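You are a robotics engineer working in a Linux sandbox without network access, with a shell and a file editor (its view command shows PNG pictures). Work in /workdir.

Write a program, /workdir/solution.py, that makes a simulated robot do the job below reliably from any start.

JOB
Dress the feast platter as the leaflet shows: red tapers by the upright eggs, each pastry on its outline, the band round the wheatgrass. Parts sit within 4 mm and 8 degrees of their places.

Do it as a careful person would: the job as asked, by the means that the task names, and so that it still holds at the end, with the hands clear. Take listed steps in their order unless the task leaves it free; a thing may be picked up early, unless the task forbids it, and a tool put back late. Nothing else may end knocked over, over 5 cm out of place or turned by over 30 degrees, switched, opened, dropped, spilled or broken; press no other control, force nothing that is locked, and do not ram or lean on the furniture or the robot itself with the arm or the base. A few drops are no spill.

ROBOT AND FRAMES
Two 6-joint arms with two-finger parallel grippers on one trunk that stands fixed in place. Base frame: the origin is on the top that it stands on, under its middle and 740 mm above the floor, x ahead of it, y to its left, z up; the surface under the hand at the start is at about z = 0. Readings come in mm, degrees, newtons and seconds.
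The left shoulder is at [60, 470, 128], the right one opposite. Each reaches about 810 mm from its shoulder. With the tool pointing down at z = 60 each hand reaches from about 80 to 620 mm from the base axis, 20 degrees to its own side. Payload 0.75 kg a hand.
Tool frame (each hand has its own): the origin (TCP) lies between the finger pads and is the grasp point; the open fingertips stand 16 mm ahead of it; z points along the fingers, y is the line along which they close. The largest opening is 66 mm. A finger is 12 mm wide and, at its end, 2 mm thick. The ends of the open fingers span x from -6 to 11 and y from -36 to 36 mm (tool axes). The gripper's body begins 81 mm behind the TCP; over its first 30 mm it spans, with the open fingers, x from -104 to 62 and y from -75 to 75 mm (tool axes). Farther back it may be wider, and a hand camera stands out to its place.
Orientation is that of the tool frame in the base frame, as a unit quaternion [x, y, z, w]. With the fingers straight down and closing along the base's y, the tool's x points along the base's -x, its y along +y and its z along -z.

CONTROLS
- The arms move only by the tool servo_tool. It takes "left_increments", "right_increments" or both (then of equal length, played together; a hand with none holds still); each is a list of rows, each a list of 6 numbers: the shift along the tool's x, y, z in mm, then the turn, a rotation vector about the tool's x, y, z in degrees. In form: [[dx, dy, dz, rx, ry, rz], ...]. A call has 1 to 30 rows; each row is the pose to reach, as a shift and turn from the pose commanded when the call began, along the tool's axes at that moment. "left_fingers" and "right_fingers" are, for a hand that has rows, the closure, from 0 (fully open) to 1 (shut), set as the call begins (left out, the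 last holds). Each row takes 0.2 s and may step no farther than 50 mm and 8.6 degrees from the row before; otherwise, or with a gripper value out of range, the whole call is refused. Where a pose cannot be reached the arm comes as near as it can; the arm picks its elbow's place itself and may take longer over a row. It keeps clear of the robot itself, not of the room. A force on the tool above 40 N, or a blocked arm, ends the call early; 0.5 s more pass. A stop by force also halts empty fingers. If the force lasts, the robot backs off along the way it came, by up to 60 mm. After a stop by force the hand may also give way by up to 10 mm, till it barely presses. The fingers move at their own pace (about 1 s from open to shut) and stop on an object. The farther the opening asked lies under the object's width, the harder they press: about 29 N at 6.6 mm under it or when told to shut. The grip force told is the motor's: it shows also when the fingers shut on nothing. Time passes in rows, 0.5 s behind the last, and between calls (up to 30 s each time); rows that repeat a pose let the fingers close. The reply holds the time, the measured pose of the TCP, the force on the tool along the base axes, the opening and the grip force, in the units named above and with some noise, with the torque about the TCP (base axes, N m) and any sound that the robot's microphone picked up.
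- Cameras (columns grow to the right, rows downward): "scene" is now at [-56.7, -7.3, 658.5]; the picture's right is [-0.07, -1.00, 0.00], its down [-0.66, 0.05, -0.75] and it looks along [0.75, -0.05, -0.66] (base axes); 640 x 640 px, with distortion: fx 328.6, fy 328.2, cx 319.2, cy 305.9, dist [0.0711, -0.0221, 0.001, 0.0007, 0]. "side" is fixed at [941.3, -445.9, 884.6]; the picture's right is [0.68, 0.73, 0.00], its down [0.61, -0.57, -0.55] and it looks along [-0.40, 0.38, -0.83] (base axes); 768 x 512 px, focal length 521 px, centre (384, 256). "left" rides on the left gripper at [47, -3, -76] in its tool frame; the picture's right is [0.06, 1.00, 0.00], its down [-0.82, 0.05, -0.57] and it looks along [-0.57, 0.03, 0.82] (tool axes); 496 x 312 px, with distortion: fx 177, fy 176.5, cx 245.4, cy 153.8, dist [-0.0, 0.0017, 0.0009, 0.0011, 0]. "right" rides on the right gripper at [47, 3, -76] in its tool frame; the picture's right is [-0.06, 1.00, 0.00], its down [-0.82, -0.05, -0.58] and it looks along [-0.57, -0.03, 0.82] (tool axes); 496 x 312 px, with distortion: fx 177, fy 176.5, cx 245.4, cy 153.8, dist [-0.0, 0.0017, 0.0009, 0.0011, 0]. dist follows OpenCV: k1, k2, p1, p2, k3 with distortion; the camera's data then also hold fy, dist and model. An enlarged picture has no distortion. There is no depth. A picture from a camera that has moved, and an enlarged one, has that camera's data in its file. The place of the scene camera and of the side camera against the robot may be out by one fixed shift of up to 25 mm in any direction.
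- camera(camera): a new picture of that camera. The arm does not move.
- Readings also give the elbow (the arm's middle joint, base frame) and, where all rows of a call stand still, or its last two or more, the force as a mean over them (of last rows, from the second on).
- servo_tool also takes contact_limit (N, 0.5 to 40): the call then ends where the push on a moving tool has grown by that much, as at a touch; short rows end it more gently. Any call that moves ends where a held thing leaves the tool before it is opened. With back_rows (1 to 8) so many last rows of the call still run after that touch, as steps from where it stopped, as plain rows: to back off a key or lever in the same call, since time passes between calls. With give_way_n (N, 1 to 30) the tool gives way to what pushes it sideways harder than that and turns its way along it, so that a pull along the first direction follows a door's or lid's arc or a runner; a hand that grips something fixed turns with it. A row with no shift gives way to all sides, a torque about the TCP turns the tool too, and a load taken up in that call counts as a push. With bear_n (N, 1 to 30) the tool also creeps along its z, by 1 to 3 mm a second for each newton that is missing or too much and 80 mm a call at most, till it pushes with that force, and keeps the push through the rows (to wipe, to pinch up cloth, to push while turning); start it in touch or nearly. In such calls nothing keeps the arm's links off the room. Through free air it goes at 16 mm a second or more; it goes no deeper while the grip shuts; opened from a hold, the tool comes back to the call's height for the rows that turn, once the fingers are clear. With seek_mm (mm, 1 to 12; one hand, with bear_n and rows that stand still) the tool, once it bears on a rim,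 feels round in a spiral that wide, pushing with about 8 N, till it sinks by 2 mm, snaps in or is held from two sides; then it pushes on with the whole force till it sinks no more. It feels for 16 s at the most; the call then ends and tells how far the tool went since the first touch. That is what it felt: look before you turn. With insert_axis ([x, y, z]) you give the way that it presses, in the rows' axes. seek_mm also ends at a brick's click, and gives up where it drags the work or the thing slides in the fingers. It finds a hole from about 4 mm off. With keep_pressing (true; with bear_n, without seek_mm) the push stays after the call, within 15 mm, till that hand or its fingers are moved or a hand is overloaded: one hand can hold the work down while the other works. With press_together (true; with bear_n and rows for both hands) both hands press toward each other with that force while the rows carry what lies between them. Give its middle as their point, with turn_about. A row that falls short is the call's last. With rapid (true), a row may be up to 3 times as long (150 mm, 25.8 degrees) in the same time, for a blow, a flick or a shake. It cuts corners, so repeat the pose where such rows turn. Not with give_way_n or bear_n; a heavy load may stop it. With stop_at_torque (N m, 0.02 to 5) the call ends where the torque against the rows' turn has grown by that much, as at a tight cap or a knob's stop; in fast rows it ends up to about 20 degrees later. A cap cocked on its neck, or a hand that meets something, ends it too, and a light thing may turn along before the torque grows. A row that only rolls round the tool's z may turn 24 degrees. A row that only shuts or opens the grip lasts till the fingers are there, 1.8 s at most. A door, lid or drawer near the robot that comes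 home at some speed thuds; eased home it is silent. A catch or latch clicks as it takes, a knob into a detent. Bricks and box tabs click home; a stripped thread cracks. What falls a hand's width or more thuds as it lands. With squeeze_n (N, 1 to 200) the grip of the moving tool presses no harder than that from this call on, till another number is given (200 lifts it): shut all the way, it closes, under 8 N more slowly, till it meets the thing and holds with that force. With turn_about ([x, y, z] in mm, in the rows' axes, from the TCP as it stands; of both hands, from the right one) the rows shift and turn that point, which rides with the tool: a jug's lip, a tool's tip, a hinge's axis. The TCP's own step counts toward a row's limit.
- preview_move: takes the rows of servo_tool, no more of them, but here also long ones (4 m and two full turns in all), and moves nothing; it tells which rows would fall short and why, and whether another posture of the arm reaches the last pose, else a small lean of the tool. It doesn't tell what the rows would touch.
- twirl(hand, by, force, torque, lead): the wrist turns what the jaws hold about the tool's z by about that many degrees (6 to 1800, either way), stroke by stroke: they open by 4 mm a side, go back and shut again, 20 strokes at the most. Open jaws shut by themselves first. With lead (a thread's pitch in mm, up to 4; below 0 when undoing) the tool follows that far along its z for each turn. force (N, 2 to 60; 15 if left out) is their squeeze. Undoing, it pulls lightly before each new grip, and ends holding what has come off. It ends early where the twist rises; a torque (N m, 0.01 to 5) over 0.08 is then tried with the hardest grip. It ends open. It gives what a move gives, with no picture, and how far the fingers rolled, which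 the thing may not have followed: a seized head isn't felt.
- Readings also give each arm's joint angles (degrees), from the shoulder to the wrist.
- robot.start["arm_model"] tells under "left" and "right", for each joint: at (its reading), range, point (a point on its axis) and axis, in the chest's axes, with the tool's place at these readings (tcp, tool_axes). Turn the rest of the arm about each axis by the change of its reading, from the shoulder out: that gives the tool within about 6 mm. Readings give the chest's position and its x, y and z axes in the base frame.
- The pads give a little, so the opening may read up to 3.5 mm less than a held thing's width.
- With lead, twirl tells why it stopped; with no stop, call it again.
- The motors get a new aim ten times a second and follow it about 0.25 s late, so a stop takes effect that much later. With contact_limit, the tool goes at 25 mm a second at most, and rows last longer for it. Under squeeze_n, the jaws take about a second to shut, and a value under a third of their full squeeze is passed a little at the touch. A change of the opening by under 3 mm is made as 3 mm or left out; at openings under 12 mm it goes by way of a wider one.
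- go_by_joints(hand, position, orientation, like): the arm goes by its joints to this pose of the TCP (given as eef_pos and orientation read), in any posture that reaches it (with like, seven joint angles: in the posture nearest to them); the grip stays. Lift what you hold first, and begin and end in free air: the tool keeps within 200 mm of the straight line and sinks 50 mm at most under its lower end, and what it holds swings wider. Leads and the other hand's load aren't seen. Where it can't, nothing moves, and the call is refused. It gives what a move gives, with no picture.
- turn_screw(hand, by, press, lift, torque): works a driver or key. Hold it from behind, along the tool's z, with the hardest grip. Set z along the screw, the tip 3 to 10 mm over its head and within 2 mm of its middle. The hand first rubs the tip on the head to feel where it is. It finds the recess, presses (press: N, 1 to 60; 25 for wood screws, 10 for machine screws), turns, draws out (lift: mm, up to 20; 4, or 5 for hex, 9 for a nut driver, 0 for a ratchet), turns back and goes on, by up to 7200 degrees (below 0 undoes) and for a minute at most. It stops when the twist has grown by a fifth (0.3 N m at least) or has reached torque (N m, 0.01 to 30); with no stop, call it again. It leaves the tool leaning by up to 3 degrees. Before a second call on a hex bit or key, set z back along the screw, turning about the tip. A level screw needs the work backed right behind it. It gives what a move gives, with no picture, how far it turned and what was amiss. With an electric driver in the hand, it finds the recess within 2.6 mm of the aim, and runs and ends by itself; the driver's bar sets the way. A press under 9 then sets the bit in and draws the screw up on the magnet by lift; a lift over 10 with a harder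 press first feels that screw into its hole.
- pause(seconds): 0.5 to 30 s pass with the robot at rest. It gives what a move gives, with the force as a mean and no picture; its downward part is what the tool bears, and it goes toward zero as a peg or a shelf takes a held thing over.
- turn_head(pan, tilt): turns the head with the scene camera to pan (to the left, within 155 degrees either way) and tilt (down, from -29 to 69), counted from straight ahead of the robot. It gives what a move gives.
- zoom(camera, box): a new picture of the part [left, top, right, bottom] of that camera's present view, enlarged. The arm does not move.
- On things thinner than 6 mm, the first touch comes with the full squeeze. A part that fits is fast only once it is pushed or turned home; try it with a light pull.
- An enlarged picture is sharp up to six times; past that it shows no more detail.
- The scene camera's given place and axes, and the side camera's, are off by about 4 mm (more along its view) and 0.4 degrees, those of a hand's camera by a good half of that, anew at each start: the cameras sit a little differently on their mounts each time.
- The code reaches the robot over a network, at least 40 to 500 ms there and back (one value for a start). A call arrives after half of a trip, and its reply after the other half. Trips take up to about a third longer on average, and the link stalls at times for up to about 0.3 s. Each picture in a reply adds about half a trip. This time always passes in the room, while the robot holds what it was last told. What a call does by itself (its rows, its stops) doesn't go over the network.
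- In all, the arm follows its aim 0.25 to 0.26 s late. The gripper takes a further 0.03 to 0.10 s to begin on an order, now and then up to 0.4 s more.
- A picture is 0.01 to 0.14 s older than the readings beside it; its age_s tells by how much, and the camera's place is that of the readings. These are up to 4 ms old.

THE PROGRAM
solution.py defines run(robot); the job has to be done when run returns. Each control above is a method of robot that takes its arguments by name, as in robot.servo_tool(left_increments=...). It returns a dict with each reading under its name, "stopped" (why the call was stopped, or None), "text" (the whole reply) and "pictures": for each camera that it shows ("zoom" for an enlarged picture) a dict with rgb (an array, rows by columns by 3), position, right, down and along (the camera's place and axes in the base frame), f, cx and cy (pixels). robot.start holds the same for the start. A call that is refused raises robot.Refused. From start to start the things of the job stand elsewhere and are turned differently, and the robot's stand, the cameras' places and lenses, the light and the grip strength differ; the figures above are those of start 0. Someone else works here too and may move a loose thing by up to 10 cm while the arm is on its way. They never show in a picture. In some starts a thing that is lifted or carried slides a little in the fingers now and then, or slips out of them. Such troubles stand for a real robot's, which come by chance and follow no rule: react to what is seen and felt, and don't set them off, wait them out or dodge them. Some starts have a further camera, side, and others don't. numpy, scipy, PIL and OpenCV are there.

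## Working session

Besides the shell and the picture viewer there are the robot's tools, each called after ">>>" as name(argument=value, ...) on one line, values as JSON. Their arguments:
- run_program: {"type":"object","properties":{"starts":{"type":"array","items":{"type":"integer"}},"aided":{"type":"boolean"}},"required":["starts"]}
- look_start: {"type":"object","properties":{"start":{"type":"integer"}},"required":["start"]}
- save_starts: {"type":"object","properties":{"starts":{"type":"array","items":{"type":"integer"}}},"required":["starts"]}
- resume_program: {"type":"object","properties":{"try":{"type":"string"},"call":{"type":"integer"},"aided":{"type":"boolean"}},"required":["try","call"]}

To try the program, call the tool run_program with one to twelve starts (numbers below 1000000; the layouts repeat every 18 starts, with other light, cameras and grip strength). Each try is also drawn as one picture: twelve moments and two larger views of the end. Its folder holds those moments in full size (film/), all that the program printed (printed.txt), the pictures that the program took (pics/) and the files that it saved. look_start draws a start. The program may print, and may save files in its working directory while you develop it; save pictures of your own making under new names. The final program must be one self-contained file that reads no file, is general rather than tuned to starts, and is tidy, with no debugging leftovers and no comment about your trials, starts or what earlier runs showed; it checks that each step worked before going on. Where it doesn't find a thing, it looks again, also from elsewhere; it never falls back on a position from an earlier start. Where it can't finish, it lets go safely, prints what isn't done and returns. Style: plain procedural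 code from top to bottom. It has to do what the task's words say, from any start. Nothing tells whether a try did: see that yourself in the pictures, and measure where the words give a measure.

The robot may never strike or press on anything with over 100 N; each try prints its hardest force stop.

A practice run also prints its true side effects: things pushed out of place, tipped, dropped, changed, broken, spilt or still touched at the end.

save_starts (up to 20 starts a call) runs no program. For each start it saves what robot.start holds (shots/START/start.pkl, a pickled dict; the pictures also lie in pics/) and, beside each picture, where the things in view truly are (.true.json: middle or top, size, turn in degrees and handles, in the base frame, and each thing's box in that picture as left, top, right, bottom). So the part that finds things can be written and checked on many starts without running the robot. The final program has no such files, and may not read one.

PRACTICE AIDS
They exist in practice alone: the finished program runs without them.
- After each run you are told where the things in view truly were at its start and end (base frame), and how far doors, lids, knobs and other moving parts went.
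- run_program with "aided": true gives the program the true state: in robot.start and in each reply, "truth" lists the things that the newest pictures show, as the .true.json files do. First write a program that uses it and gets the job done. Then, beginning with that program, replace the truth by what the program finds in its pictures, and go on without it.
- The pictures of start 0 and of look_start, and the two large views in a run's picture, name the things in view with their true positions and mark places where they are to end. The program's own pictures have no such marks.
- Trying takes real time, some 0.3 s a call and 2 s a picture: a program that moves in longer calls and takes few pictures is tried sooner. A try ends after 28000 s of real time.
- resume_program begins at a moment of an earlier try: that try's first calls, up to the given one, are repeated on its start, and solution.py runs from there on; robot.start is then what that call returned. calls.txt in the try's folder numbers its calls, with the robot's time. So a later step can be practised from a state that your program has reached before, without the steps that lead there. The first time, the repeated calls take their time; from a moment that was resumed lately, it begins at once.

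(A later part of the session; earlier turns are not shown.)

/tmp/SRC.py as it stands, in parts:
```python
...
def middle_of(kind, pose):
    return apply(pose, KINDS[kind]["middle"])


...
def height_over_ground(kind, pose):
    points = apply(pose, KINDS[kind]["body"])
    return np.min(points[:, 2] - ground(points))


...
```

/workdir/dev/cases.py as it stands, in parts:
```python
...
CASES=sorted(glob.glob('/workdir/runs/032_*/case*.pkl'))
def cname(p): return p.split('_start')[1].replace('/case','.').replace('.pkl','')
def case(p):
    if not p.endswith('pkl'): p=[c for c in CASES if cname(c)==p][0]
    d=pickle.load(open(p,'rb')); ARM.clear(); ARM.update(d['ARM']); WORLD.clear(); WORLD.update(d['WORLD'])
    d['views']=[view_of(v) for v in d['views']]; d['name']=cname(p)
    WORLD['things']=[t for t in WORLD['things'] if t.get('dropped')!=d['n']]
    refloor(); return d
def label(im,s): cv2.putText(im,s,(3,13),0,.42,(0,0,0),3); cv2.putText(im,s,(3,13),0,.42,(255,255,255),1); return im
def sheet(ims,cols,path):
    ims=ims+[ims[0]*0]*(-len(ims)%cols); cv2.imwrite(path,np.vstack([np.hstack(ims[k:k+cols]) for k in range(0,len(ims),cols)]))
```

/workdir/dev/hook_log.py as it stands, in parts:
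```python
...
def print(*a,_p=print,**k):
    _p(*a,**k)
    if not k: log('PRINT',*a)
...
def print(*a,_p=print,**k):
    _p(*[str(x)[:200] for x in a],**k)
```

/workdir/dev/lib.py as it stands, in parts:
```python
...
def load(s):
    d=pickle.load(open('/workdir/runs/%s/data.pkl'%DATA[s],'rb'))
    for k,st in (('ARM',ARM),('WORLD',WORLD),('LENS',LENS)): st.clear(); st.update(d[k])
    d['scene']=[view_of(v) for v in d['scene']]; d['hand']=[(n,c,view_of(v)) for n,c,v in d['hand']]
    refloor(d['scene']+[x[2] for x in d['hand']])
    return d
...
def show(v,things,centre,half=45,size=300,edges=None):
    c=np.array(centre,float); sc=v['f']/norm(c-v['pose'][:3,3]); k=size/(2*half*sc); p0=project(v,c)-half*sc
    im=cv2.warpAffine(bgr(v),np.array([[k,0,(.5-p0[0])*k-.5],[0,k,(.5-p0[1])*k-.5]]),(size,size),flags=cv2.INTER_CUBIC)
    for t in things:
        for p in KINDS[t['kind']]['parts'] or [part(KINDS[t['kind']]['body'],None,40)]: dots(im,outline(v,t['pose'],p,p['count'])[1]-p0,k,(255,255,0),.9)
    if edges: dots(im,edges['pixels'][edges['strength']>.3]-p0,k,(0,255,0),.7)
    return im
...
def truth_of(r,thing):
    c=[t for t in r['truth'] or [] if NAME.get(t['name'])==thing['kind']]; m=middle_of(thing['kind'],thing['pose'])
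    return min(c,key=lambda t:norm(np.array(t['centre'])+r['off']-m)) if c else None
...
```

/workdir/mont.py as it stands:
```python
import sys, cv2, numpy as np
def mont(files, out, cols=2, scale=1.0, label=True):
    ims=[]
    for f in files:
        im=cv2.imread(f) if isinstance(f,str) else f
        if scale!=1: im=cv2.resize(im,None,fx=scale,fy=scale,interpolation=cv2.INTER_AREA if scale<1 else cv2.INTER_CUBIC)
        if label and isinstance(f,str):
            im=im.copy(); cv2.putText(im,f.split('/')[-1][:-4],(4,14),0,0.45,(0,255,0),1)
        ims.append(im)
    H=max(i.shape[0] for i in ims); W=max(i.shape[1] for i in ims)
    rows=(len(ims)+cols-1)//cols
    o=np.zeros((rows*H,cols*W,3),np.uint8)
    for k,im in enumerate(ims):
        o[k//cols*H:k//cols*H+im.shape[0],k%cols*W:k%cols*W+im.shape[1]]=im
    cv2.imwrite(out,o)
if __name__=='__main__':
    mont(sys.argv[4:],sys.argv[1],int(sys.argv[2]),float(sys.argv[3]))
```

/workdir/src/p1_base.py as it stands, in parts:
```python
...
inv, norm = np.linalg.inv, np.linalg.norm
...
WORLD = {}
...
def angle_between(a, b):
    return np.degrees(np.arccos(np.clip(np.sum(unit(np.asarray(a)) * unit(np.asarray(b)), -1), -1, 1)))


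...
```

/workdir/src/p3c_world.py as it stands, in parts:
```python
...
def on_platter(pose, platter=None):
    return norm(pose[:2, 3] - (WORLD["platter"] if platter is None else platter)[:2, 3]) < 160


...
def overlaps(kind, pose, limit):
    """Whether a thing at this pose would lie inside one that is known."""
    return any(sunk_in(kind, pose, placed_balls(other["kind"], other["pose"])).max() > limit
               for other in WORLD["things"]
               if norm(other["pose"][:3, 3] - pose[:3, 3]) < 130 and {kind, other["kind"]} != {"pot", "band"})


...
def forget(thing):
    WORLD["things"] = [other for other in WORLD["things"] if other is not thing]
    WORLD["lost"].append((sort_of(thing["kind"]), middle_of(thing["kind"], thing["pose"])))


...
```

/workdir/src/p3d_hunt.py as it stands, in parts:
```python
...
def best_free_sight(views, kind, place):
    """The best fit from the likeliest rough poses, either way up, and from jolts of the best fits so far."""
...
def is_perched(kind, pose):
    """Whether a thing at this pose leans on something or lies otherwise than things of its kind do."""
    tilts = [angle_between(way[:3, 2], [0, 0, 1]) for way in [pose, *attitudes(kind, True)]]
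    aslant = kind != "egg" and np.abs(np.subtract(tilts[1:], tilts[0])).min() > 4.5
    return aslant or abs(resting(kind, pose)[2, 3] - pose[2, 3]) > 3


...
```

```bash
cd /workdir && cat dev/hook_log.py dev/cases.py dev/t_hunt.py dev/lib.py
```

```text
import pickle,time,functools,traceback
np.set_printoptions(precision=1,suppress=True,linewidth=200)
_S=dict(calls=0,pics=0,truth=None,off=np.zeros(3),force=0,t=0)
_NAME={'wheatgrass pot':'pot','red band':'band','feast egg':'egg','saffron pakhlava':'pakhlava','red taper':'red taper','yellow taper':'yellow taper','copper feast platter':'platter'}
_W={}; _T0=time.time(); _MOVES=[]
_LOG=open('log.txt','w')
def log(*a): print('%4d/%3d %4.0fs'%(_S['calls'],_S['pics'],_S['t']),*a,file=_LOG,flush=True)
class _Robot:
    def __init__(s,r): s.r=r; s.start=r.start; s.Refused=r.Refused
    def __getattr__(s,n):
        def f(**k):
            if n=='servo_tool' and _S.get('dump'): pass
            t0=time.time(); rep=getattr(s.r,n)(**k); _W[n]=_W.get(n,0)+time.time()-t0; _S['calls']+=1; _S['pics']+=n=='zoom'
            if rep.get('truth'): _S['truth']=rep['truth']
            if 'time' in rep: _S['t']=rep['time']; _S['rep']={a:b for a,b in rep.items() if a not in('pictures','truth')}
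            if rep.get('stopped'): log('STOPPED',rep['stopped'])
            _S['text']=rep.get('text','')
            if n=='servo_tool' and ('short' in _S['text'] or 'reach' in _S['text']): log('TEXT',_S['text'][:300])
            if 'heard' in rep.get('text','') or 'sound' in rep.get('text',''): log('SOUND',[l for l in rep['text'].split('\n') if 'heard' in l or 'sound' in l])
            return rep
        return f
def _true(thing):
    if not _S['truth']: return ''
    c=[t for t in _S['truth'] if _NAME.get(t['name'],t['name'])==thing['kind']]
    m=middle_of(thing['kind'],thing['pose'])
    if not c: return ''
    t=min(c,key=lambda t:norm(np.array(t['centre'])+_S['off']-m)); e=m-np.array(t['centre'])-_S['off']
    return ' err %s tilt %.0f/%s'%(e,angle_between(thing['pose'][:3,2],[0,0,1]),t.get('tilt')) if norm(e)<40 else ''
def _wrap(name,after=None,before=None):
    f=globals()[name]
    def g(*a,**k):
        pre=before(*a,**k) if before else None
        r=f(*a,**k)
        if after: after(r,pre,*a,**k)
        return r
    globals()[name]=g
def _lv(r,pre,robot):
    if robot.start.get('truth'): _S['off']=np.r_[WORLD['platter'][:2,3]-robot.start['truth'][0]['centre'][:2],0]
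    log('platter',WORLD['platter'][:2,3],'off',_S['off'])
_wrap('level_world',_lv)
_wrap('calibrate',lambda r,p,robot,h:log('calibrated',h,ARM[h]['offsets']))
def _lean(T): return angle_between(T[:3,2],[0,0,-1])
_wrap('plan_move',lambda r,p,h,t,g:log(' plan',t['kind'],t['pose'][:3,3],'None' if r is None else 'lean %.0f %.0f open %s %s final %d'%(_lean(r['take']),_lean(r['put']),r['opening'],r['release'],any(r['goal'] is x for x in g)),'' if r is None else r['goal'][:3,3]))
_wrap('inspect',lambda r,p,robot,h,t:log(' inspect change',to_row(inv(p)@t['pose']),_true(t)),lambda robot,h,t:t['pose'])
def _fh(r,p,robot,h,m):
    t=ARM[h]['held']; d=t['in_hand']@inv(p)
    log('  held','SLID' if r else '',_S.pop('seen',''),'gap %.1f'%ARM[h]['gap'],'moved',middle_of(t['kind'],t['in_hand'])-middle_of(t['kind'],p),to_row(d)[3:],_true(t))
_wrap('has_slid',_fh,lambda robot,h,m:(_S.pop('seen',0),ARM[h]['held']['in_hand'])[1])
_wrap('sight_held',lambda x,p,*a:_S.update(seen=_S.get('seen','')+' %s%.2f/%.1f'%(x['view']['camera'][0],x['agreement'],x['visible'])))
_wrap('fingers',lambda r,p,robot,g,*a,**k:log('  fingers',{h:(round(float(g[h]),1),ARM[h]['gap'],_S['rep'][h+'_finger_force']) for h in g}))
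_wrap('settle',lambda r,p,robot,h,*a,**k:log('  settle',r,'n',_S['calls']-p,'F',np.array(_S['rep'][h+'_contact_force'])),lambda *a,**k:_S['calls'])
def _lo(r,p,robot,h,goal,height,exp):
    t=ARM[h]['held']; log('  lower',height,r,t['pose'][:3,3]-goal[:3,3]-[0,0,height],'%.1f deg'%misplacement(t['kind'],t['pose'],goal)[1])
_wrap('lower',_lo)
def _fp(r,p,robot,*a):
    d=to_row(inv(p)@WORLD['platter'])[[0,1,5]]
    if norm(d)>0.5: log('  platter moved',d)
_wrap('find_platter',_fp,lambda *a:WORLD['platter'])
def _st(r,p,robot,a,g):
    log(' stroke %.0f got %.1f centre'%(a,r),WORLD['platter'][:2,3]-p[:2,3],[(round(heading(apply(p@g[h],PAD)-p[:3,3])%360),round(_lean(g[h]))) for h in HANDS])
_wrap('stroke',_st,lambda *a:WORLD['platter'])
def _sv(r,p,robot,*a):
    out=[]
    for t in WORLD['things']:
        if on_platter(t['pose']) and t['kind'] in SLOTS:
            d,a=min(misplacement(t['kind'],t['pose'],WORLD['platter']@s) for s in SLOTS[t['kind']]); out.append('%s %.1f/%.0f'%(t['kind'][:3],d,a))
    log('survey missing',{k:missing(k) for k in LOOSE if missing(k)},'|',' '.join(out))
    _snap()
_wrap('survey',_sv)
def _snap():
    def bare(t): return {k:v for k,v in t.items() if k not in('view','edges')}
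    pickle.dump(dict(ARM={h:dict(ARM[h],held=None) for h in HANDS},WORLD=dict(WORLD,things=[bare(t) for t in WORLD['things']]),LENS={k:dict(v,rgb=np.zeros(v['rgb'].shape[:2]+(0,))) for k,v in LENS.items()},off=_S['off']),open('state%04d.pkl'%_S['calls'],'wb'))
_wrap('advance',None,lambda robot,k:log('ADVANCE',k,'doubt %.1f'%WORLD['doubt']))
_wrap('twist',None,lambda robot,h,t,m:log(' TWIST %.0f'%wrap(heading(m['path'][-1][:3,1])-heading(m['take'][:3,1])),(m['path'][-1]@inv(m['take'])@t['pose']-t['pose'])[:3,3],'G',(inv(t['pose'])@m['take'])[:3,1],apply(inv(t['pose'])@m['take'],PAD),t['kind'],t['pose'][:3,3],'yaw %.0f tilt %.0f'%(heading(t['pose'][:3,0]),angle_between(t['pose'][:3,2],[0,0,1])),'axis %.0f lean %.0f open %.0f'%(heading(m['take'][:3,1]),_lean(m['take']),m['opening'])))
_wrap('admit',lambda r,p,s:r and _S['calls']>150 and log(' admit',s['kind'],s['pose'][:3,3],'yaw %.0f tilt %.0f a %.2f'%(heading(s['pose'][:3,0]),angle_between(s['pose'][:3,2],[0,0,1]),s['agreement'])))
_wrap('look_around',None,lambda robot,k:log('LOOK AROUND',k))
def print(*a,_p=print,**k):
    _p(*a,**k)
    if not k: log('PRINT',*a)
def _pl(r,p,robot,poses,**k):
    for h in poses: _MOVES.append((_S['calls'],h,_S.get('in','')=='settle',len(poses[h]),*p[h],link_angles(h,ARM[h]['sent']),ARM[h]['q'],ARM[h]['lag'].copy(),ARM[h]['held'] is not None))
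_wrap('send',_pl,lambda robot,poses,**k:{h:(link_angles(h,ARM[h]['sent']),ARM[h]['q']) for h in poses})
_wrap('settle',lambda *a,**k:_S.update({'in':''}),lambda *a,**k:_S.update({'in':'settle'}))
_wrap('route',lambda r,p,h,g,o,b,load:load is not None and log('  route','None' if r is None else '%d rows top %.0f'%(len(r),max(tool_at(h,q)[2,3] for q in r))))
def _pack(v):
    v=dict(v); g=LENS[v['camera']]['gain']; v['gain']=g; v['png']=cv2.imencode('.png',np.uint8(np.clip(np.round(v.pop('image')/g),0,255)),[cv2.IMWRITE_PNG_COMPRESSION,1])[1]; return v
_VIEWS=[]
_wrap('look',lambda r,p,*a,**k:_VIEWS.append(r))
def _record(name):
    f=globals()[name]
    def g(robot,*a,**k):
        def bare(t): return {k:(_pack(v) if k=='view' else v) for k,v in t.items() if k!='edges' and (k!='view' or any(t is x for x in a))}
        idx=lambda t:None if t is None else [i for i,x in enumerate(WORLD['things']) if x is t][0]
        d=pickle.dumps(dict(ARM={h:dict(ARM[h],held=idx(ARM[h]['held'])) for h in HANDS},WORLD=dict(WORLD,things=[bare(t) for t in WORLD['things']]),args=[('thing',idx(x)) if isinstance(x,dict) else x for x in a],off=_S['off']))
        n=len(_VIEWS); c=_S['calls']
        try: return f(robot,*a,**k)
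        finally:
            pickle.dump(dict(state=d,views=[_pack(v) for v in _VIEWS[n:]],truth=_S['truth'],name=name),open('rec%04d_%s.pkl'%(c,name),'wb'))
            if name!='find_platter': _VIEWS.clear()
    globals()[name]=g
for _n in ('has_slid','inspect','survey','find_platter'): _record(_n)
_run=run
def run(robot):
    try: _run(_Robot(robot))
    except Exception: log(traceback.format_exc()); raise
    finally: log('END wall %.0f'%(time.time()-_T0),{k:round(v) for k,v in _W.items()}); pickle.dump(_MOVES,open('moves.pkl','wb')); pickle.dump(_S['truth'],open('truth.pkl','wb'))
def print(*a,_p=print,**k):
    _p(*[str(x)[:200] for x in a],**k)
exec(open('/workdir/dev/lib.py').read())
CASES=sorted(glob.glob('/workdir/runs/032_*/case*.pkl'))
def cname(p): return p.split('_start')[1].replace('/case','.').replace('.pkl','')
def case(p):
    if not p.endswith('pkl'): p=[c for c in CASES if cname(c)==p][0]
    d=pickle.load(open(p,'rb')); ARM.clear(); ARM.update(d['ARM']); WORLD.clear(); WORLD.update(d['WORLD'])
    d['views']=[view_of(v) for v in d['views']]; d['name']=cname(p)
    WORLD['things']=[t for t in WORLD['things'] if t.get('dropped')!=d['n']]
    refloor(); return d
def label(im,s): cv2.putText(im,s,(3,13),0,.42,(0,0,0),3); cv2.putText(im,s,(3,13),0,.42,(255,255,255),1); return im
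def sheet(ims,cols,path):
    ims=ims+[ims[0]*0]*(-len(ims)%cols); cv2.imwrite(path,np.vstack([np.hstack(ims[k:k+cols]) for k in range(0,len(ims),cols)]))
exec(open('/workdir/dev/cases.py').read()); exec(open('/workdir/dev/hunt1.py').read())
print({k:[len(c[0]) for c in v] for k,v in COATS.items()})
FOUND=pickle.load(open('/tmp/found.pkl','rb')) if os.path.exists('/tmp/found.pkl') else {}
ims=[]
for p in CASES:
    n=cname(p)
    if not any(n==a or n.split('.')[0]==a for a in sys.argv[2:]): continue
    d=case(p); kind=d['kind']; s=n.split('.')[0]
    for t in list(WORLD['things']):
        if 'dropped' in t:
            f=FOUND.get('%s.%02d'%(s,t['dropped']))
            if f is None or f['agreement']<.25: forget(t)
            else: t['pose']=WORLD['platter']@inv(f['platter'])@f['pose'] if on_platter(f['pose'],f['platter']) else f['pose']
    t0=time.time(); rough=rough_hunt(d['views'],kind,d['place']); t1=time.time()
    b,hist=refine(d['views'],kind,[p for _,p in rough]); k=int(b['merit']); tr=truth_of(d,b); m=middle_of(kind,b['pose'])
    e=m-tr['centre']-d['off'] if tr else [99]
    print(n,kind[:4],'%.0f+%.0fs'%(t1-t0,time.time()-t1),'score %.0f'%rough[0][0],'k',k,'a %.2f'%b['agreement'],np.int32(np.array(hist[::8])*100),np.int32(np.array(b['each'])*100),'tilt %.0f'%angle_between(b['pose'][:3,2],[0,0,1]),'h %.1f'%height_over_ground(kind,b['pose']),(e,tr['tilt']) if norm(e)<40 else '',flush=True)
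    FOUND[n]=dict(pose=b['pose'],agreement=b['agreement'],platter=WORLD['platter'],kind=kind)
    for j in (0,-1): ims.append(label(show(d['views'][j],[b],m,55,200),n+' %.2f'%b['agreement']))
old=pickle.load(open('/tmp/found.pkl','rb')) if os.path.exists('/tmp/found.pkl') else {}
old.update({n:v for n,v in FOUND.items() if any(n==a or n.split('.')[0]==a for a in sys.argv[2:])}); pickle.dump(old,open('/tmp/found.pkl','wb'))
sheet(ims,8,'/tmp/%s.png'%sys.argv[1])
import sys,pickle,time,glob,json,os; sys.path[:0]=['/workdir/dev','/workdir']
import numpy as np
SRC=''.join(open(f).read() for f in sorted(glob.glob('/workdir/src/p*.py')))
exec(compile(SRC,'SRC','exec'))
open('/tmp/SRC.py','w').write(SRC)
from base import unpack
from mont import mont
np.set_printoptions(precision=1,suppress=True,linewidth=190)
class R: pass
DATA={0:'006_start0',1:'006_start1',**{s:'009_start%d'%s for s in (3,5,6,7,8,9,11,13,15,17)}}
def view_of(v):
    v=dict(v); v['image']=cv2.imdecode(v['png'],1).astype(np.float32)*v['gain']
    if 'arms' not in v: v['arms']=[FINGER_FACES@inv(v['tool']@np.diag([1,k,1,1])@shift(y=33)) for k in (1,-1)] if 'tool' in v else []
    return v
def refloor(views=()):
    for k,v in dict(lost=[],mirages=[],abandoned=[],doubt=0,home=WORLD['platter']).items(): WORLD.setdefault(k,v)
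    if WORLD.get('boards'): WORLD.setdefault('edge',min(b[0,3] for b in WORLD['boards'])+230)
    D=shift(z=FLOOR-WORLD['platter'][2,3])
    if D[2,3]==0: return
    WORLD['platter']=D@WORLD['platter']; WORLD['scene']=D@WORLD['scene']
    for h in HANDS: ARM[h]['base']=D@ARM[h]['base']
    for t in WORLD.get('things',[]):
        if on_platter(t['pose']): t['pose']=D@t['pose']
    for v in list(views)+[t['view'] for t in WORLD.get('things',[]) if 'view' in t]:
        v['pose']=D@v['pose']; v['arms']=[p@inv(D) for p in v['arms']]
        if 'tool' in v: v['tool']=D@v['tool']
def load(s):
    d=pickle.load(open('/workdir/runs/%s/data.pkl'%DATA[s],'rb'))
    for k,st in (('ARM',ARM),('WORLD',WORLD),('LENS',LENS)): st.clear(); st.update(d[k])
    d['scene']=[view_of(v) for v in d['scene']]; d['hand']=[(n,c,view_of(v)) for n,c,v in d['hand']]
    refloor(d['scene']+[x[2] for x in d['hand']])
    return d
def bgr(v,k=1): 
    im=np.uint8(np.clip(np.nan_to_num(v['image'] if isinstance(v,dict) else v),0,255))[...,::-1].copy()
    return im if k==1 else cv2.resize(im,None,fx=k,fy=k,interpolation=cv2.INTER_CUBIC)
def dots(im,px,k=1,col=(0,255,0),r=1):
    for p in np.asarray(px).reshape(-1,2):
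        if np.all(np.abs(p)<5000): cv2.circle(im,tuple(np.int32((p*k-.5)*16)),int(r*16),col,-1,cv2.LINE_AA,4)
    return im
def show(v,things,centre,half=45,size=300,edges=None):
    c=np.array(centre,float); sc=v['f']/norm(c-v['pose'][:3,3]); k=size/(2*half*sc); p0=project(v,c)-half*sc
    im=cv2.warpAffine(bgr(v),np.array([[k,0,(.5-p0[0])*k-.5],[0,k,(.5-p0[1])*k-.5]]),(size,size),flags=cv2.INTER_CUBIC)
    for t in things:
        for p in KINDS[t['kind']]['parts'] or [part(KINDS[t['kind']]['body'],None,40)]: dots(im,outline(v,t['pose'],p,p['count'])[1]-p0,k,(255,255,0),.9)
    if edges: dots(im,edges['pixels'][edges['strength']>.3]-p0,k,(0,255,0),.7)
    return im
def inview(v,c,m=20):
    p=project(v,np.array(c,float)); return np.all(p>m) and np.all(p<np.array(v['image'].shape[1::-1])-m) and apply(inv(v['pose']),c)[2]>30
def log(*a): pass
def furnish(d):
    global look
    keep=look; seq=iter([d['scene'][4],d['scene'][2],d['scene'][3]]*3); look=lambda *a,**k: next(seq)
    WORLD.update(fixed=[],things=[]); find_furniture(None); look=keep
    for h in HANDS: ARM[h]['held']=None
NAME={'wheatgrass pot':'pot','red band':'band','feast egg':'egg','saffron pakhlava':'pakhlava','red taper':'red taper','yellow taper':'yellow taper'}
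def replay(path):
    """restore the state of a recorded call; look() then serves its views"""
    global look
    r=pickle.load(open(path,'rb')); d=pickle.loads(r['state'])
    ARM.clear(); ARM.update(d['ARM']); WORLD.clear(); WORLD.update(d['WORLD'])
    for t in WORLD['things']:
        if 'view' in t: t['view']=view_of(t['view'])
    for h in HANDS:
        if ARM[h]['held'] is not None: ARM[h]['held']=WORLD['things'][ARM[h]['held']]
    r['args']=[WORLD['things'][a[1]] if isinstance(a,tuple) else a for a in d['args']]; r['off']=d['off']
    r['views']=[view_of(v) for v in r['views']]; refloor(r['views'])
    def look(robot,camera,points=None):
        c=[v for v in r['views'] if v['camera']==camera]
        if points is None or len(c)==1: return c[0]
        m=np.mean(points,0); return min(c,key=lambda v:norm(project(v,m)-np.array(v['image'].shape[1::-1])/2))
    return r
def truth_of(r,thing):
    c=[t for t in r['truth'] or [] if NAME.get(t['name'])==thing['kind']]; m=middle_of(thing['kind'],thing['pose'])
    return min(c,key=lambda t:norm(np.array(t['centre'])+r['off']-m)) if c else None
def table_edge(): return WORLD['edge']
def first(run,n,what='survey'):
    fs=sorted(glob.glob('/workdir/runs/%s/rec*_%s.pkl'%(run,what))); return [x for x in fs if int(x.split('rec')[1][:4])>=n][0]
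```

```bash
cd /workdir && cat dev/hook_drop.py dev/modes.py; head -c 600 dev/layouts.py; echo; cat dev/t_first.py; cat dev/brief.sh; ls dev; ls /tmp/*.pkl; df -h /workdir | tail -1
```

```text
_D=dict(quota={},rng=None,p=0)
_drive=drive
def drive(robot,paths,free=True,**k):
    h=list(paths)[0]; t=ARM[h]['held']; P=paths[h]
    if t is not None and len(paths)==1 and len(P)>7 and _D['quota'].get(t['kind'][-5:],0)>0 and _D['rng'].random()<_D['p']:
        _D['quota'][t['kind'][-5:]]-=1; n=int(_D['rng'].integers(2,len(P)))
        st=_drive(robot,{h:P[:n]},free,**k)
        if st: return st
        log('DROP',t['kind'],(tool(h)@t['in_hand'])[:3,3],'row',n,len(P))
        fingers(robot,{h:min(66,ARM[h]['gap']+8)},rows=4); fingers(robot,{h:0},rows=6)
        ARM[h]['sent']=ARM[h]['sent']
        return 'the held thing left the tool'
    return _drive(robot,paths,free,**k)
_take_stock=take_stock
def take_stock(robot):
    _take_stock(robot); L=_layout(robot); skip,quota,p=_MODES.get(L,((),{},0))
    WORLD['abandoned']=[STEPS[k] for k in skip]; _D.update(quota=dict(quota),p=p,rng=np.random.default_rng(int(abs(robot.start['pictures']['scene']['position'][0])*100)))
    log('LAYOUT',L,skip,quota)
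_M=((0,1,2,3,4),{},0)
_R=lambda **q:((4,5),q,0.5)
_P=((0,1,2,3),dict(hlava=3,rbura=2),0.5)
_MODES={10:_M,13:_M,15:_M,0:_R(pot=1,taper=1,egg=1),3:_R(band=1,taper=2,egg=1),7:_R(taper=2,egg=1),11:_R(band=1,taper=1,egg=2),14:_P,17:_P,6:_P}

_LAYOUTS={0: [493, -388, 529, -301], 1: [507, -395, 515, -305], 2: [693, -345, 522, -264], 3: [545, -390, 536, -304], 4: [523, -438, 523, -267], 5: [500, -441, 530, -309], 6: [505, -374, 528, -272], 7: [465, -365, 451, -227], 8: [494, -447, 529, -293], 9: [507, -386, 545, -270], 10: [498, -441, 515, -305], 11: [677, -384, 497, -215], 12: [501, -433, 523, -271], 13: [490, -446, 515, -305], 14: [678, -274, 515, -264], 15: [512, -385, 497, -266], 16: [546, -441, 492, -338], 17: [515, -415, 515, -305]}
def _layout(robot):
    v=[x for t in robot.start['truth'] if t['name'] in('wheatgrass pot','re
# first surveys of each run from scratch, against the start's truth
exec(open('/workdir/dev/lib.py').read())
for d in sys.argv[1:]:
  for f in sorted(glob.glob(d+'/rec*_survey.pkl'))[:1]:
    r=replay(f); t0=time.time()
    survey(None,True); out=[]
    for t in WORLD['things']:
        tr=truth_of(r,t); m=middle_of(t['kind'],t['pose'])
        if t['kind'] not in PASTRIES and (tr is None or norm((m-tr['centre']-r['off'])[:2])>5) or t['kind'] in FALLEN or t['agreement']<1.2*LIKENESS[t['kind']]: out.append('%s %s err %s a%.2f v%.2f t%.0f'%(t['kind'],m.round(),tr and (m-tr['centre']-r['off']).round(),t['agreement'],t['visible'],angle_between(t['pose'][:3,2],[0,0,1])))
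    print(d[-7:],'%.0fs'%(time.time()-t0),{k:missing(k) for k in LOOSE if missing(k)},' | '.join(out),flush=True)
#!/bin/sh
# brief.sh RUN : condensed log
grep -E "TWIST|DROP|admit|LOOK|ADVANCE|stroke|PRINT|TEXT|SLID|STOPPED|SOUND|False|None$|END|final 0|lower .* (False)" /workdir/runs/$1/log.txt | cut -c1-170
base.py
brief.sh
camstats.py
cases.py
collect1.py
ctx.sh
ed.py
errfit.py
evalrun.py
expA.py
expB.py
expC.py
hook_collect.py
hook_drop.py
hook_far.py
hook_log.py
hook_perch.py
hook_settle.py
hook_short.py
hook_skew.py
hook_survey.py
hook_wedge.py
hunt1.py
layouts.py
lib.py
lint.py
modes.py
ov.py
plot.py
recs.py
seg.sh
shape.py
slips.py
strokes.py
t_bias.py
t_calib.py
t_calib2.py
t_calib3.py
t_cast.py
t_far.py
t_first.py
t_held.py
t_hunt.py
t_inspect.py
t_margin.py
t_nudge.py
t_plan.py
t_push.py
t_recheck.py
t_rim.py
t_route.py
t_search.py
t_survey.py
takes.py
viz.py
worlds.pkl
worlds18.pkl
/tmp/B.pkl
/tmp/OUT.pkl
/tmp/arm2.pkl
/tmp/arm7.pkl
/tmp/cal.pkl
/tmp/cams.pkl
/tmp/found.pkl
/tmp/moon.pkl
/tmp/pnp.pkl
/tmp/pnp2.pkl
/tmp/pnp3.pkl
/tmp/r1.pkl
/tmp/r2.pkl
/tmp/views.pkl
/dev/vda        252G   25G   57G  31% /
```

```bash
cd /workdir && cat > dev/t_hunt.py <<'EOF'
exec(open('/workdir/dev/cases.py').read())
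FOUND=pickle.load(open('/tmp/found.pkl','rb')) if os.path.exists('/tmp/found.pkl') else {}
def restore(d):
    s=d['name'].split('.')[0]
    for t in list(WORLD['things']):
        if 'dropped' in t:
            f=FOUND.get('%s.%02d'%(s,t['dropped']))
            if f is None or f['agreement']<.25: forget(t)
            else: t['pose']=WORLD['platter']@inv(f['platter'])@f['pose'] if on_platter(f['pose'],f['platter']) else f['pose']
if __name__=='__main__':
  ims=[]; NEW={}
  for p in CASES:
    n=cname(p)
    if not any(n==a or n.split('.')[0]==a for a in sys.argv[2:]): continue
    d=case(p); kind=d['kind']; restore(d)
    t0=time.time(); b=best_free_sight(d['views'],kind,d['place']); tr=truth_of(d,b); m=middle_of(kind,b['pose'])
    e=m-tr['centre']-d['off'] if tr else [99]; old=FOUND.get(n)
    print(n,kind[:4],'%.0fs'%(time.time()-t0),'a %.2f'%b['agreement'],'tilt %.0f'%angle_between(b['pose'][:3,2],[0,0,1]),'h %.1f'%height_over_ground(kind,b['pose']),'d %.0f'%norm((m-d['place'])[:2]),'P' if is_perched(kind,b['pose']) else '-','OVL' if overlaps(kind,b['pose'],7) else '',(e,tr['tilt']) if norm(e)<40 else '','old %.2f %.0f'%(old['agreement'],norm(m-middle_of(kind,old['pose']))) if old else '',flush=True)
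    NEW[n]=FOUND[n]=dict(pose=b['pose'],agreement=b['agreement'],platter=WORLD['platter'],kind=kind)
    for j in (0,-1): ims.append(label(show(d['views'][j],[b],m,55,200),n+' %.2f'%b['agreement']))
  pickle.dump(NEW,open('/tmp/found_%s.pkl'%sys.argv[1],'wb'))
  sheet(ims,8,'/tmp/%s.png'%sys.argv[1])
EOF
ls -d runs/032_* | tr '\n' ' '; export OMP_NUM_THREADS=1 OPENBLAS_NUM_THREADS=1
(python3 dev/t_hunt.py A 0 1 3 4 5 > /tmp/hA.txt 2>&1 &) ; (python3 dev/t_hunt.py B 7 8 9 12 14 > /tmp/hB.txt 2>&1 &); sleep 100; cat /tmp/hA.txt /tmp/hB.txt
```

```text
runs/032_start0 runs/032_start1 runs/032_start12 runs/032_start14 runs/032_start3 runs/032_start4 runs/032_start5 runs/032_start7 runs/032_start8 runs/032_start9 0.00 pakh 24s a 0.45 tilt 91 h -0.5 d 53 P   old 0.45 0
0.01 shek 26s a 0.66 tilt 176 h 0.1 d 62 P   old 0.33 28
0.02 pakh 23s a 0.53 tilt 90 h -0.6 d 28 P  (array([ 0.7, -3.6, -0.4]), 90) old 0.53 0
0.03 band 10s a 0.47 tilt 10 h 0.5 d 1 P  (array([-0.2, -0.1,  0.9]), 9) old 0.47 0
12.00 pakh 24s a 0.33 tilt 69 h 2.1 d 16 P   
12.01 shek 22s a 0.50 tilt 16 h 39.0 d 4 P   
12.02 pakh 25s a 0.39 tilt 89 h -0.3 d 38 P  (array([ 0.5, -3.2,  0.1]), 90) 
12.03 band 10s a 0.42 tilt 1 h -0.3 d 1 -  (array([ 1.7,  0.3, -0.4]), 0) 
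```

```bash
cd /workdir && cat dev/t_route.py; cat dev/slips.py; cat dev/hook_perch.py
```

```text
# re-plan the carry that follows each first has_slid after a take; print its top and what limits it
exec(open('/workdir/dev/lib.py').read())
def carries(dirs):
    for d in dirs:
        L=open(d+'/log.txt').read().split('\n')
        for i,l in enumerate(L):
            if ' route ' in l and 'rows' in l and ' plan ' in L[i-1] and 'final 1' in L[i-1] and ' held' in L[i-2] and 'fingers' in L[i-3]:
                c=int(l.split('/')[0]); f=[f for f in sorted(glob.glob(d+'/rec*_has_slid.pkl')) if int(f.split('rec')[1][:4])<c][-1]
                r=replay(f); h=r['args'][0]; t=ARM[h]['held']; t['pose']=tool(h)@t['in_hand']
                sl=open_slots([t['kind']]); costs=slot_costs(h,sl,0)
                try: m=planned(h,t,[s for (_,s),c in zip(sl,costs) if c<=max(EASY,costs.min())])
                except Trouble: continue
                yield f,h,t,m,float(l.split()[-1])
if __name__=='__main__':
  out={}
  for f,h,t,m,old in carries(sys.argv[1:]):
    load=placed_balls(t['kind'],t['in_hand']); goal=shift(z=HANDLING[t['kind']]['rise'])@m['put']; t0=time.time()
    p=route(h,goal,ARM[h]['gap'],obstacles(),load); dt=time.time()-t0
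    T=tool_at(h,np.array(p)); low=max(apply(x@t['in_hand'],KINDS[t['kind']]['body'])[:,2].min() for x in T)
    out.setdefault(t['kind'],[]).append(low)
    if low>70 and t['kind'] in PASTRIES:
        p0=swing(h,tool(h),goal,0,30,0); why=min(((room_at(h,q,ARM[h]['gap'],placed_balls(o['kind'],o['pose']),load),o['kind']) for q in p0 for o in scenery() if o['kind']!='board'),key=lambda x:x[0])
        print(f[5:30],t['kind'][:3],t['pose'][:2,3].round(),m['goal'][:2,3].round(),'old %.0f base %.0f rows %d %.1fs'%(old,low,len(p),dt),'%.0f %s'%why,'dq',(joints_for(h,goal)-ARM[h]['q']).round())
  for k,v in out.items(): print(k,len(v),np.percentile(v,[25,50,75,90,100]).round())
import sys,re,glob
for f in sorted(sum([glob.glob('/workdir/runs/%s_start*/log.txt'%r) for r in sys.argv[1:]],[])):
    kind=None; out=[]; stage=''
    for l in open(f):
        m=re.search(r' plan (\w+( taper)?)',l)
        if m: kind=m.group(1); stage='carry' if 'open None' in l else 'take'
        if 'stroke' in l or 'survey' in l: stage=''
        if 'lower' in l: stage='lower'
        if 'SLID' in l: out.append('slid:'+kind[:3])
        if 'Trouble' in l and stage and ('left the tool' in l or 'slipped' in l or 'not in the hand' in l or 'missed the' in l) and 'platter' not in l: out.append('%s@%s%s'%(kind[:3].upper(),stage,'(miss)' if 'missed' in l else ''))
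    print(f.split('/')[-2],' '.join(out))

_CASES=[]
def _views(robot,hand,place):
    outward,views=heading(place-SHOULDER[hand]),[]
    for ahead,aside in ((20,0),(20,-130),(20,130)):
        above=within_reach(hand,shift(*place[:2],140)@turn("z",outward)@pointing_down([ahead,aside,0]))
        if travel(robot,hand,above,66,must=False): views.append(look(robot,hand,around(place,85,0,50)))
    travel(robot,hand,PARK[hand])
    find_platter(robot)
    return views+[look(robot,'scene',around(place,85,0,50))]
def _spot(rng,hand,thing,what):
    props=[t for t in scenery(thing) if t['kind'] in what]
    for _ in range(300):
        p=props[rng.integers(len(props))]; b=placed_balls(p['kind'],p['pose']); b=b[rng.integers(len(b))]
        xy=b[:2]+rng.uniform(-1,1,2)*(8 if 'taper' in thing['kind'] else 20)
        if not 300<norm(xy-SHOULDER[hand][:2])<600 or xy[0]>WORLD['edge']-90: continue
        load=placed_balls(thing['kind'],thing['in_hand']); balls=obstacles(); T=tool(hand)
        T=frame(T[:3,3])@turn('z',heading(xy-SHOULDER[hand][:2])-heading(T[:2,3]-SHOULDER[hand][:2]))@frame(-T[:3,3])@T
        m=middle_of(thing['kind'],T@thing['in_hand']); T=shift(xy[0]-m[0],xy[1]-m[1],10-T[2,3])@T
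        while T[2,3]<200 and room_at(hand,joints_for(hand,T),ARM[hand]['gap']+8,balls,load)<9: T=shift(z=2)@T
        low=apply(T@thing['in_hand'],KINDS[thing['kind']]['body'])[:,2].min()
        if joint_margin(hand,joints_for(hand,T))>0 and low<(45 if thing['kind']=='egg' else 125 if thing['kind']=='band' else 75): return shift(z=rng.uniform(0,50)*(thing['kind']=='band'))@T
def _drop(robot,rng,kind,what):
    hand=KINDS[kind]['hand']
    c=[t for t in WORLD['things'] if t['kind']==kind and not t.get('used') and not on_platter(t['pose'])]
    if not c: return
    thing=min(c,key=lambda t:ease(hand,kind,t['pose'],obstacles(t))); thing['used']=True
    above=shift(z=HANDLING[kind]['rise'])
    for n in range(2):
        cost,hold,opening=best_grip(hand,kind,[thing['pose']],obstacles(thing),HANDLING[kind])
        if hold is None: return
        move=dict(take=thing['pose']@hold,opening=opening)
        travel(robot,hand,above@move['take'],opening)
        if not n: inspect(robot,hand,thing)
    take(robot,hand,thing,move)
    T=_spot(rng,hand,thing,what)
    if T is not None: travel(robot,hand,T)
    thing['pose']=tool(hand)@thing['in_hand']; place=middle_of(kind,thing['pose'])
    fingers(robot,{hand:min(66,ARM[hand]['gap']+8)},rows=4); ARM[hand]['held']=None
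    log('DROP',kind,place)
    glide(robot,{hand:lifted(hand,tool(hand),max(140,tool(hand)[2,3]+20))})
    thing['pose']=shift(z=12-height_over_ground(kind,thing['pose']))@thing['pose']
    views=_views(robot,hand,place); thing['dropped']=len(_CASES)
    bare=lambda t:{k:v for k,v in t.items() if k not in('view','edges')}
    _CASES.append(1)
    pickle.dump(dict(kind=kind,place=place,hand=hand,views=[_pack(v) for v in views],truth=_S['truth'],off=_S['off'],n=len(_CASES)-1,ARM={h:dict(ARM[h]) for h in HANDS},WORLD=dict(WORLD,things=[bare(t) for t in WORLD['things']])),open('case%02d.pkl'%(len(_CASES)-1),'wb'))
def _run(robot):
    take_stock(robot); L=_layout(robot); rng=np.random.default_rng(L)
    if not any(attempt(robot,prepare) for _ in range(2)): return
    P=('ring','platter','socket','egg'); B=('pakhlava','shekerbura')
    def D(kind,what):
        if not attempt(robot,_drop,rng,kind,what): let_go(robot)
    def W(steps):
        WORLD['abandoned']=[s for k,s in enumerate(STEPS) if k not in steps]
        for _ in range(14):
            if not next_step(): break
            if not attempt(robot,work): let_go(robot)
        park(robot)
    if L%2:
        W((0,) if L%4==1 else ())
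        D('band',('ring','socket','pot') if L%8!=1 else ('pot',))
        D('red taper',('ring','socket')); D('yellow taper',('cup','platter')); D('egg',('platter','socket'))
        if L%4==3: D('pot',('socket','ring'))
        for k,w in (('pakhlava',B),('shekerbura',P),('pakhlava',P),('shekerbura',B),('pakhlava',P),('pakhlava',('platter',)),('shekerbura',('platter',))): D(k,w)
    else:
        W((3,))
        for n in range(3):
            for k,w in (('pakhlava',('egg',)),('shekerbura',P),('pakhlava',('ring','platter'))): D(k,w)
            if n==0: D('band',('socket','platter'))
            if n<2 and not attempt(robot,turn_platter,-85): let_go(robot)
            park(robot)
```

```bash
sleep 570; cat /tmp/hA.txt /tmp/hB.txt | wc -l
```

```text
65
```

```bash
sleep 400; cat /tmp/hA.txt /tmp/hB.txt | sed 's/array//' | cut -c1-110
```

```text
0.00 pakh 24s a 0.45 tilt 91 h -0.5 d 53 P   old 0.45 0
0.01 shek 26s a 0.66 tilt 176 h 0.1 d 62 P   old 0.33 28
0.02 pakh 23s a 0.53 tilt 90 h -0.6 d 28 P  (([ 0.7, -3.6, -0.4]), 90) old 0.53 0
0.03 band 10s a 0.47 tilt 10 h 0.5 d 1 P  (([-0.2, -0.1,  0.9]), 9) old 0.47 0
0.04 pakh 23s a 0.79 tilt 1 h 0.1 d 0 -   old 0.79 0
0.05 shek 26s a 0.70 tilt 15 h -0.4 d 9 P   old 0.70 0
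0.06 pakh 24s a 0.45 tilt 89 h -1.1 d 27 P  (([-1.7,  1.2, -0.3]), 90) old 0.45 0
0.07 pakh 26s a 0.62 tilt 1 h 53.0 d 2 P  (([-0.5, -0.1, -3.3]), 0) old 0.62 0
0.08 shek 28s a 0.56 tilt 98 h -2.0 d 31 P   old 0.95 148
0.09 pakh 24s a 0.75 tilt 17 h 0.1 d 62 P  (([ 0.2, -1.4, -3.7]), 17) old 0.75 0
1.00 band 9s a 0.61 tilt 1 h -0.4 d 1 -  (([-0.2,  0.1, -0.2]), 0) old 0.61 0
1.01 red  7s a 0.32 tilt 89 h -0.5 d 47 -  (([ 0. ,  1. , -0.1]), 90) old 0.33 0
1.02 yell 7s a 0.50 tilt 95 h 15.9 d 44 P  (([4.2, 2.2, 0.1]), 96) old 0.50 1
1.03 egg 9s a 0.48 tilt 19 h 6.9 d 5 P  (([2.7, 3.3, 0.5]), 18) old 0.39 11
1.04 pakh 22s a 0.58 tilt 90 h -1.0 d 40 P  (([-1.4,  2.9, -0.8]), 90) old 0.58 0
1.05 shek 27s a 0.53 tilt 19 h -1.3 d 32 P   old 0.53 0
1.06 pakh 23s a 0.51 tilt 90 h -0.7 d 21 P  (([ 1.2, -3. , -0.5]), 90) old 0.52 0
1.07 shek 26s a 0.53 tilt 16 h 10.3 d 6 P   old 0.52 0
1.08 pakh 24s a 0.71 tilt 12 h 37.1 d 6 P  (([ 0.9, -0.3, -3.3]), 12) old 0.71 0
1.09 pakh 23s a 0.61 tilt 24 h -0.1 d 10 P  (([-0.2,  1.1, -3. ]), 24) old 0.61 0
3.00 band 9s a 0.57 tilt 31 h 0.1 d 9 P  (([ 1.2,  0.1, -0.9]), 32) old 0.57 0
3.01 red  7s a 0.68 tilt 90 h 7.4 d 54 P  (([-0.1,  0.3, -0.4]), 90) old 0.68 0
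3.02 yell 7s a 0.61 tilt 104 h -0.9 d 66 P  (([-0.1,  0. , -0.3]), 103) old 0.62 0
3.03 egg 9s a 0.85 tilt 102 h -1.1 d 49 -  (([-0.,  1.,  0.]), 101) old 0.85 0
3.04 pot 11s a 0.42 tilt 1 h 18.6 d 0 P  (([ 0.7,  0.2, -1.1]), 0) old 0.42 0
3.05 pakh 23s a 0.59 tilt 55 h 0.2 d 23 P  (([ 0.5, 36.4,  6.1]), 0) old 0.59 0
3.06 shek 26s a 0.58 tilt 31 h 0.2 d 5 P   old 0.58 0
3.07 shek 25s a 0.15 tilt 142 h 8.1 d 43 P   old 0.57 3
3.08 shek 27s a 0.55 tilt 51 h -2.3 d 10 P   old 0.58 0
4.00 pakh 24s a 0.54 tilt 160 h 0.6 d 40 P   old 0.54 0
4.01 shek 28s a 0.54 tilt 141 h -1.4 d 41 P   old 0.36 11
4.02 pakh 23s a 0.68 tilt 1 h 11.9 d 4 P  (([ 0.8,  0.3, -3.6]), 0) old 0.68 0
4.03 band 9s a 0.41 tilt 1 h 0.5 d 1 -  (([0.6, 1. , 0.4]), 0) old 0.41 0
4.04 pakh 22s a 0.81 tilt 1 h 0.0 d 1 -   old 0.81 0
4.05 shek 28s a 0.60 tilt 166 h -1.1 d 51 P   old 0.60 0
4.06 pakh 25s a 0.63 tilt 1 h 54.5 d 1 P  (([ 0.2, -0. , -3.9]), 1) old 0.63 0
4.07 pakh 24s a 0.56 tilt 91 h -1.0 d 42 P  (([ 3.8, -0.8,  0.1]), 90) old 0.56 0
5.00 band 7s a 0.53 tilt 21 h 0.7 d 4 P  (([-0.1,  0.1, -0.3]), 22) old 0.53 0
5.01 red  7s a 0.55 tilt 129 h 1.6 d 30 P  (([ 3.5,  1. , -2.8]), 51) old 0.55 0
5.02 yell 7s a 0.57 tilt 29 h -1.1 d 3 P  (([-1.3, -0.5, -1.2]), 30) old 0.58 0
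5.03 egg 8s a 0.74 tilt 101 h -1.1 d 48 -  (([-0.7,  0.2,  0.1]), 101) old 0.74 0
5.04 pakh 24s a 0.50 tilt 90 h -0.6 d 18 P  (([ 3.4, -1.3, -0.4]), 90) old 0.50 0
5.05 shek 26s a 0.60 tilt 13 h -0.9 d 3 P   old 0.61 0
5.06 shek 28s a 0.47 tilt 177 h -0.2 d 38 P   old 0.49 4
5.07 pakh 24s a 0.58 tilt 1 h -0.3 d 10 -  (([ 0.2, -0.6, -3.8]), 0) old 0.58 0
5.08 pakh 23s a 0.65 tilt 17 h -0.2 d 4 P  (([-1.1,  1. , -3.9]), 17) old 0.65 0
12.00 pakh 24s a 0.33 tilt 69 h 2.1 d 16 P   
12.01 shek 22s a 0.50 tilt 16 h 39.0 d 4 P   
12.02 pakh 25s a 0.39 tilt 89 h -0.3 d 38 P  (([ 0.5, -3.2,  0.1]), 90) 
12.03 band 10s a 0.42 tilt 1 h -0.3 d 1 -  (([ 1.7,  0.3, -0.4]), 0) 
12.04 pakh 26s a 0.55 tilt 76 h 7.8 d 16 P  (([ 1.3,  1.1, -7.8]), 64) 
12.05 shek 28s a 0.43 tilt 10 h -1.5 d 34 P   
12.06 pakh 24s a 0.47 tilt 90 h 3.3 d 20 P  (([ 4.1, -1.6,  3.9]), 90) 
12.07 pakh 26s a 0.36 tilt 90 h -0.1 d 59 P  (([2. , 2.7, 0.2]), 90) 
12.08 shek 28s a 0.55 tilt 89 h 15.2 d 25 P OVL  
12.09 pakh 26s a 0.57 tilt 32 h -0.3 d 28 P  (([ -3.7, -38.1,   5.5]), 160) 
14.00 pakh 23s a 0.54 tilt 90 h -0.5 d 45 P  (([-0.3, -4.3, -0. ]), 90) old 0.54 0
14.01 shek 28s a 0.53 tilt 22 h -1.7 d 23 P   old 0.53 0
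14.02 pakh 25s a 0.66 tilt 18 h -0.0 d 6 P  (([-0.8,  0.4, -3.6]), 18) old 0.67 0
14.03 band 10s a 0.34 tilt 1 h 1.3 d 6 -  (([-0.4, -4.9,  1.3]), 0) old 0.34 0
14.04 pakh 22s a 0.85 tilt 0 h -0.5 d 1 -   old 0.85 0
14.05 shek 27s a 0.47 tilt 3 h -1.7 d 7 -   old 0.48 0
14.06 pakh 25s a 0.61 tilt 7 h 23.8 d 6 P  (([-0.5, -0.6, -3.1]), 7) old 0.61 0
14.07 pakh 26s a 0.54 tilt 1 h 53.2 d 1 P  (([ 0.5, -0.5, -2.9]), 0) old 0.54 0
14.08 shek 29s a 0.45 tilt 147 h -0.2 d 15 P   old 0.47 0
14.09 pakh 26s a 0.46 tilt 90 h -0.3 d 59 P  (([ 2.2,  2.1, -0. ]), 90) old 0.46 0
7.00 band 9s a 0.09 tilt 81 h 78.2 d 112 P   old 0.33 178
7.01 red  8s a 0.75 tilt 2 h 0.9 d 1 -  (([ 0.8, -0.7, -0.3]), 0) old 0.76 0
7.02 yell 7s a 0.64 tilt 25 h -0.8 d 3 P  (([ 1. , -0.9, -1.8]), 26) old 0.64 0
7.03 egg 9s a 0.73 tilt 1 h 11.9 d 0 P  (([ 0.9, -0.1, -0.2]), 0) old 0.73 0
7.04 pot 11s a 0.41 tilt 73 h 9.0 d 47 P  (([ 0.3, -0.3, -0.5]), 74) old 0.41 0
7.05 pakh 23s a 0.73 tilt 28 h 0.3 d 16 P  (([ 1.2, -0.3, -3.1]), 29) old 0.73 0
7.06 shek 27s a 0.56 tilt 2 h -0.7 d 4 -   old 0.56 0
7.07 pakh 26s a 0.55 tilt 0 h -0.2 d 21 -  (([ 0.8, -0.5, -3.8]), 0) old 0.55 0
7.08 shek 27s a 0.48 tilt 136 h -1.1 d 56 P   old 0.48 0
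7.09 pakh 23s a 0.53 tilt 6 h 18.3 d 1 P   old 0.53 0
7.10 pakh 23s a 0.63 tilt 16 h -0.3 d 1 P  (([ 0.1,  0.7, -3.2]), 16) old 0.63 0
7.11 shek 27s a 0.46 tilt 164 h -1.9 d 40 P   old 0.48 0
8.00 pakh 23s a 0.40 tilt 90 h -0.4 d 41 P   old 0.40 0
8.01 shek 27s a 0.54 tilt 178 h -1.0 d 64 P   old 0.54 0
8.02 pakh 26s a 0.41 tilt 90 h -0.7 d 40 P  (([-0.3, -2.9, -0.5]), 90) old 0.41 0
8.03 band 9s a 0.57 tilt 19 h 0.7 d 2 P  (([ 0.1,  0.2, -0. ]), 19) old 0.58 0
8.04 pakh 26s a 0.60 tilt 66 h -0.7 d 23 P  (([ 2.6, -1.8, -1.3]), 68) old 0.60 0
8.05 shek 29s a 0.29 tilt 93 h 13.8 d 12 P OVL  old 0.32 28
8.06 pakh 26s a 0.73 tilt 8 h 34.2 d 10 P   old 0.73 0
8.07 pakh 26s a 0.42 tilt 89 h -0.7 d 23 P  (([-1.1, -2.8, -0.1]), 90) old 0.42 0
8.08 shek 26s a 0.55 tilt 8 h -0.6 d 1 P   old 0.55 0
8.09 pakh 22s a 0.51 tilt 90 h -0.5 d 31 P  (([ 2.7, -0.9, -0.3]), 90) old 0.51 0
9.00 band 9s a 0.50 tilt 1 h 0.8 d 0 -  (([ 1.4, -0.4,  0.8]), 0) old 0.51 0
9.01 red  7s a 0.51 tilt 90 h -1.6 d 54 -  (([ 2.3,  0.4, -1.8]), 90) old 0.52 0
9.02 yell 7s a 0.52 tilt 91 h 0.9 d 73 -  (([0.4, 1.2, 0.1]), 90) old 0.52 0
9.03 egg 7s a 0.74 tilt 105 h -1.4 d 66 -  (([ 0.4, -0.1, -0.1]), 101) old 0.74 0
9.04 pakh 22s a 0.52 tilt 90 h -0.7 d 47 P  (([ 0.4,  2.2, -0.5]), 90) old 0.52 0
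9.05 shek 26s a 0.51 tilt 16 h -0.0 d 44 P   old 0.51 0
9.06 pakh 23s a 0.51 tilt 51 h -0.0 d 8 P  (([ 0.3, -3.5, -2.1]), 52) old 0.51 0
9.07 pakh 23s a 0.63 tilt 2 h 11.5 d 1 P   old 0.63 0
```

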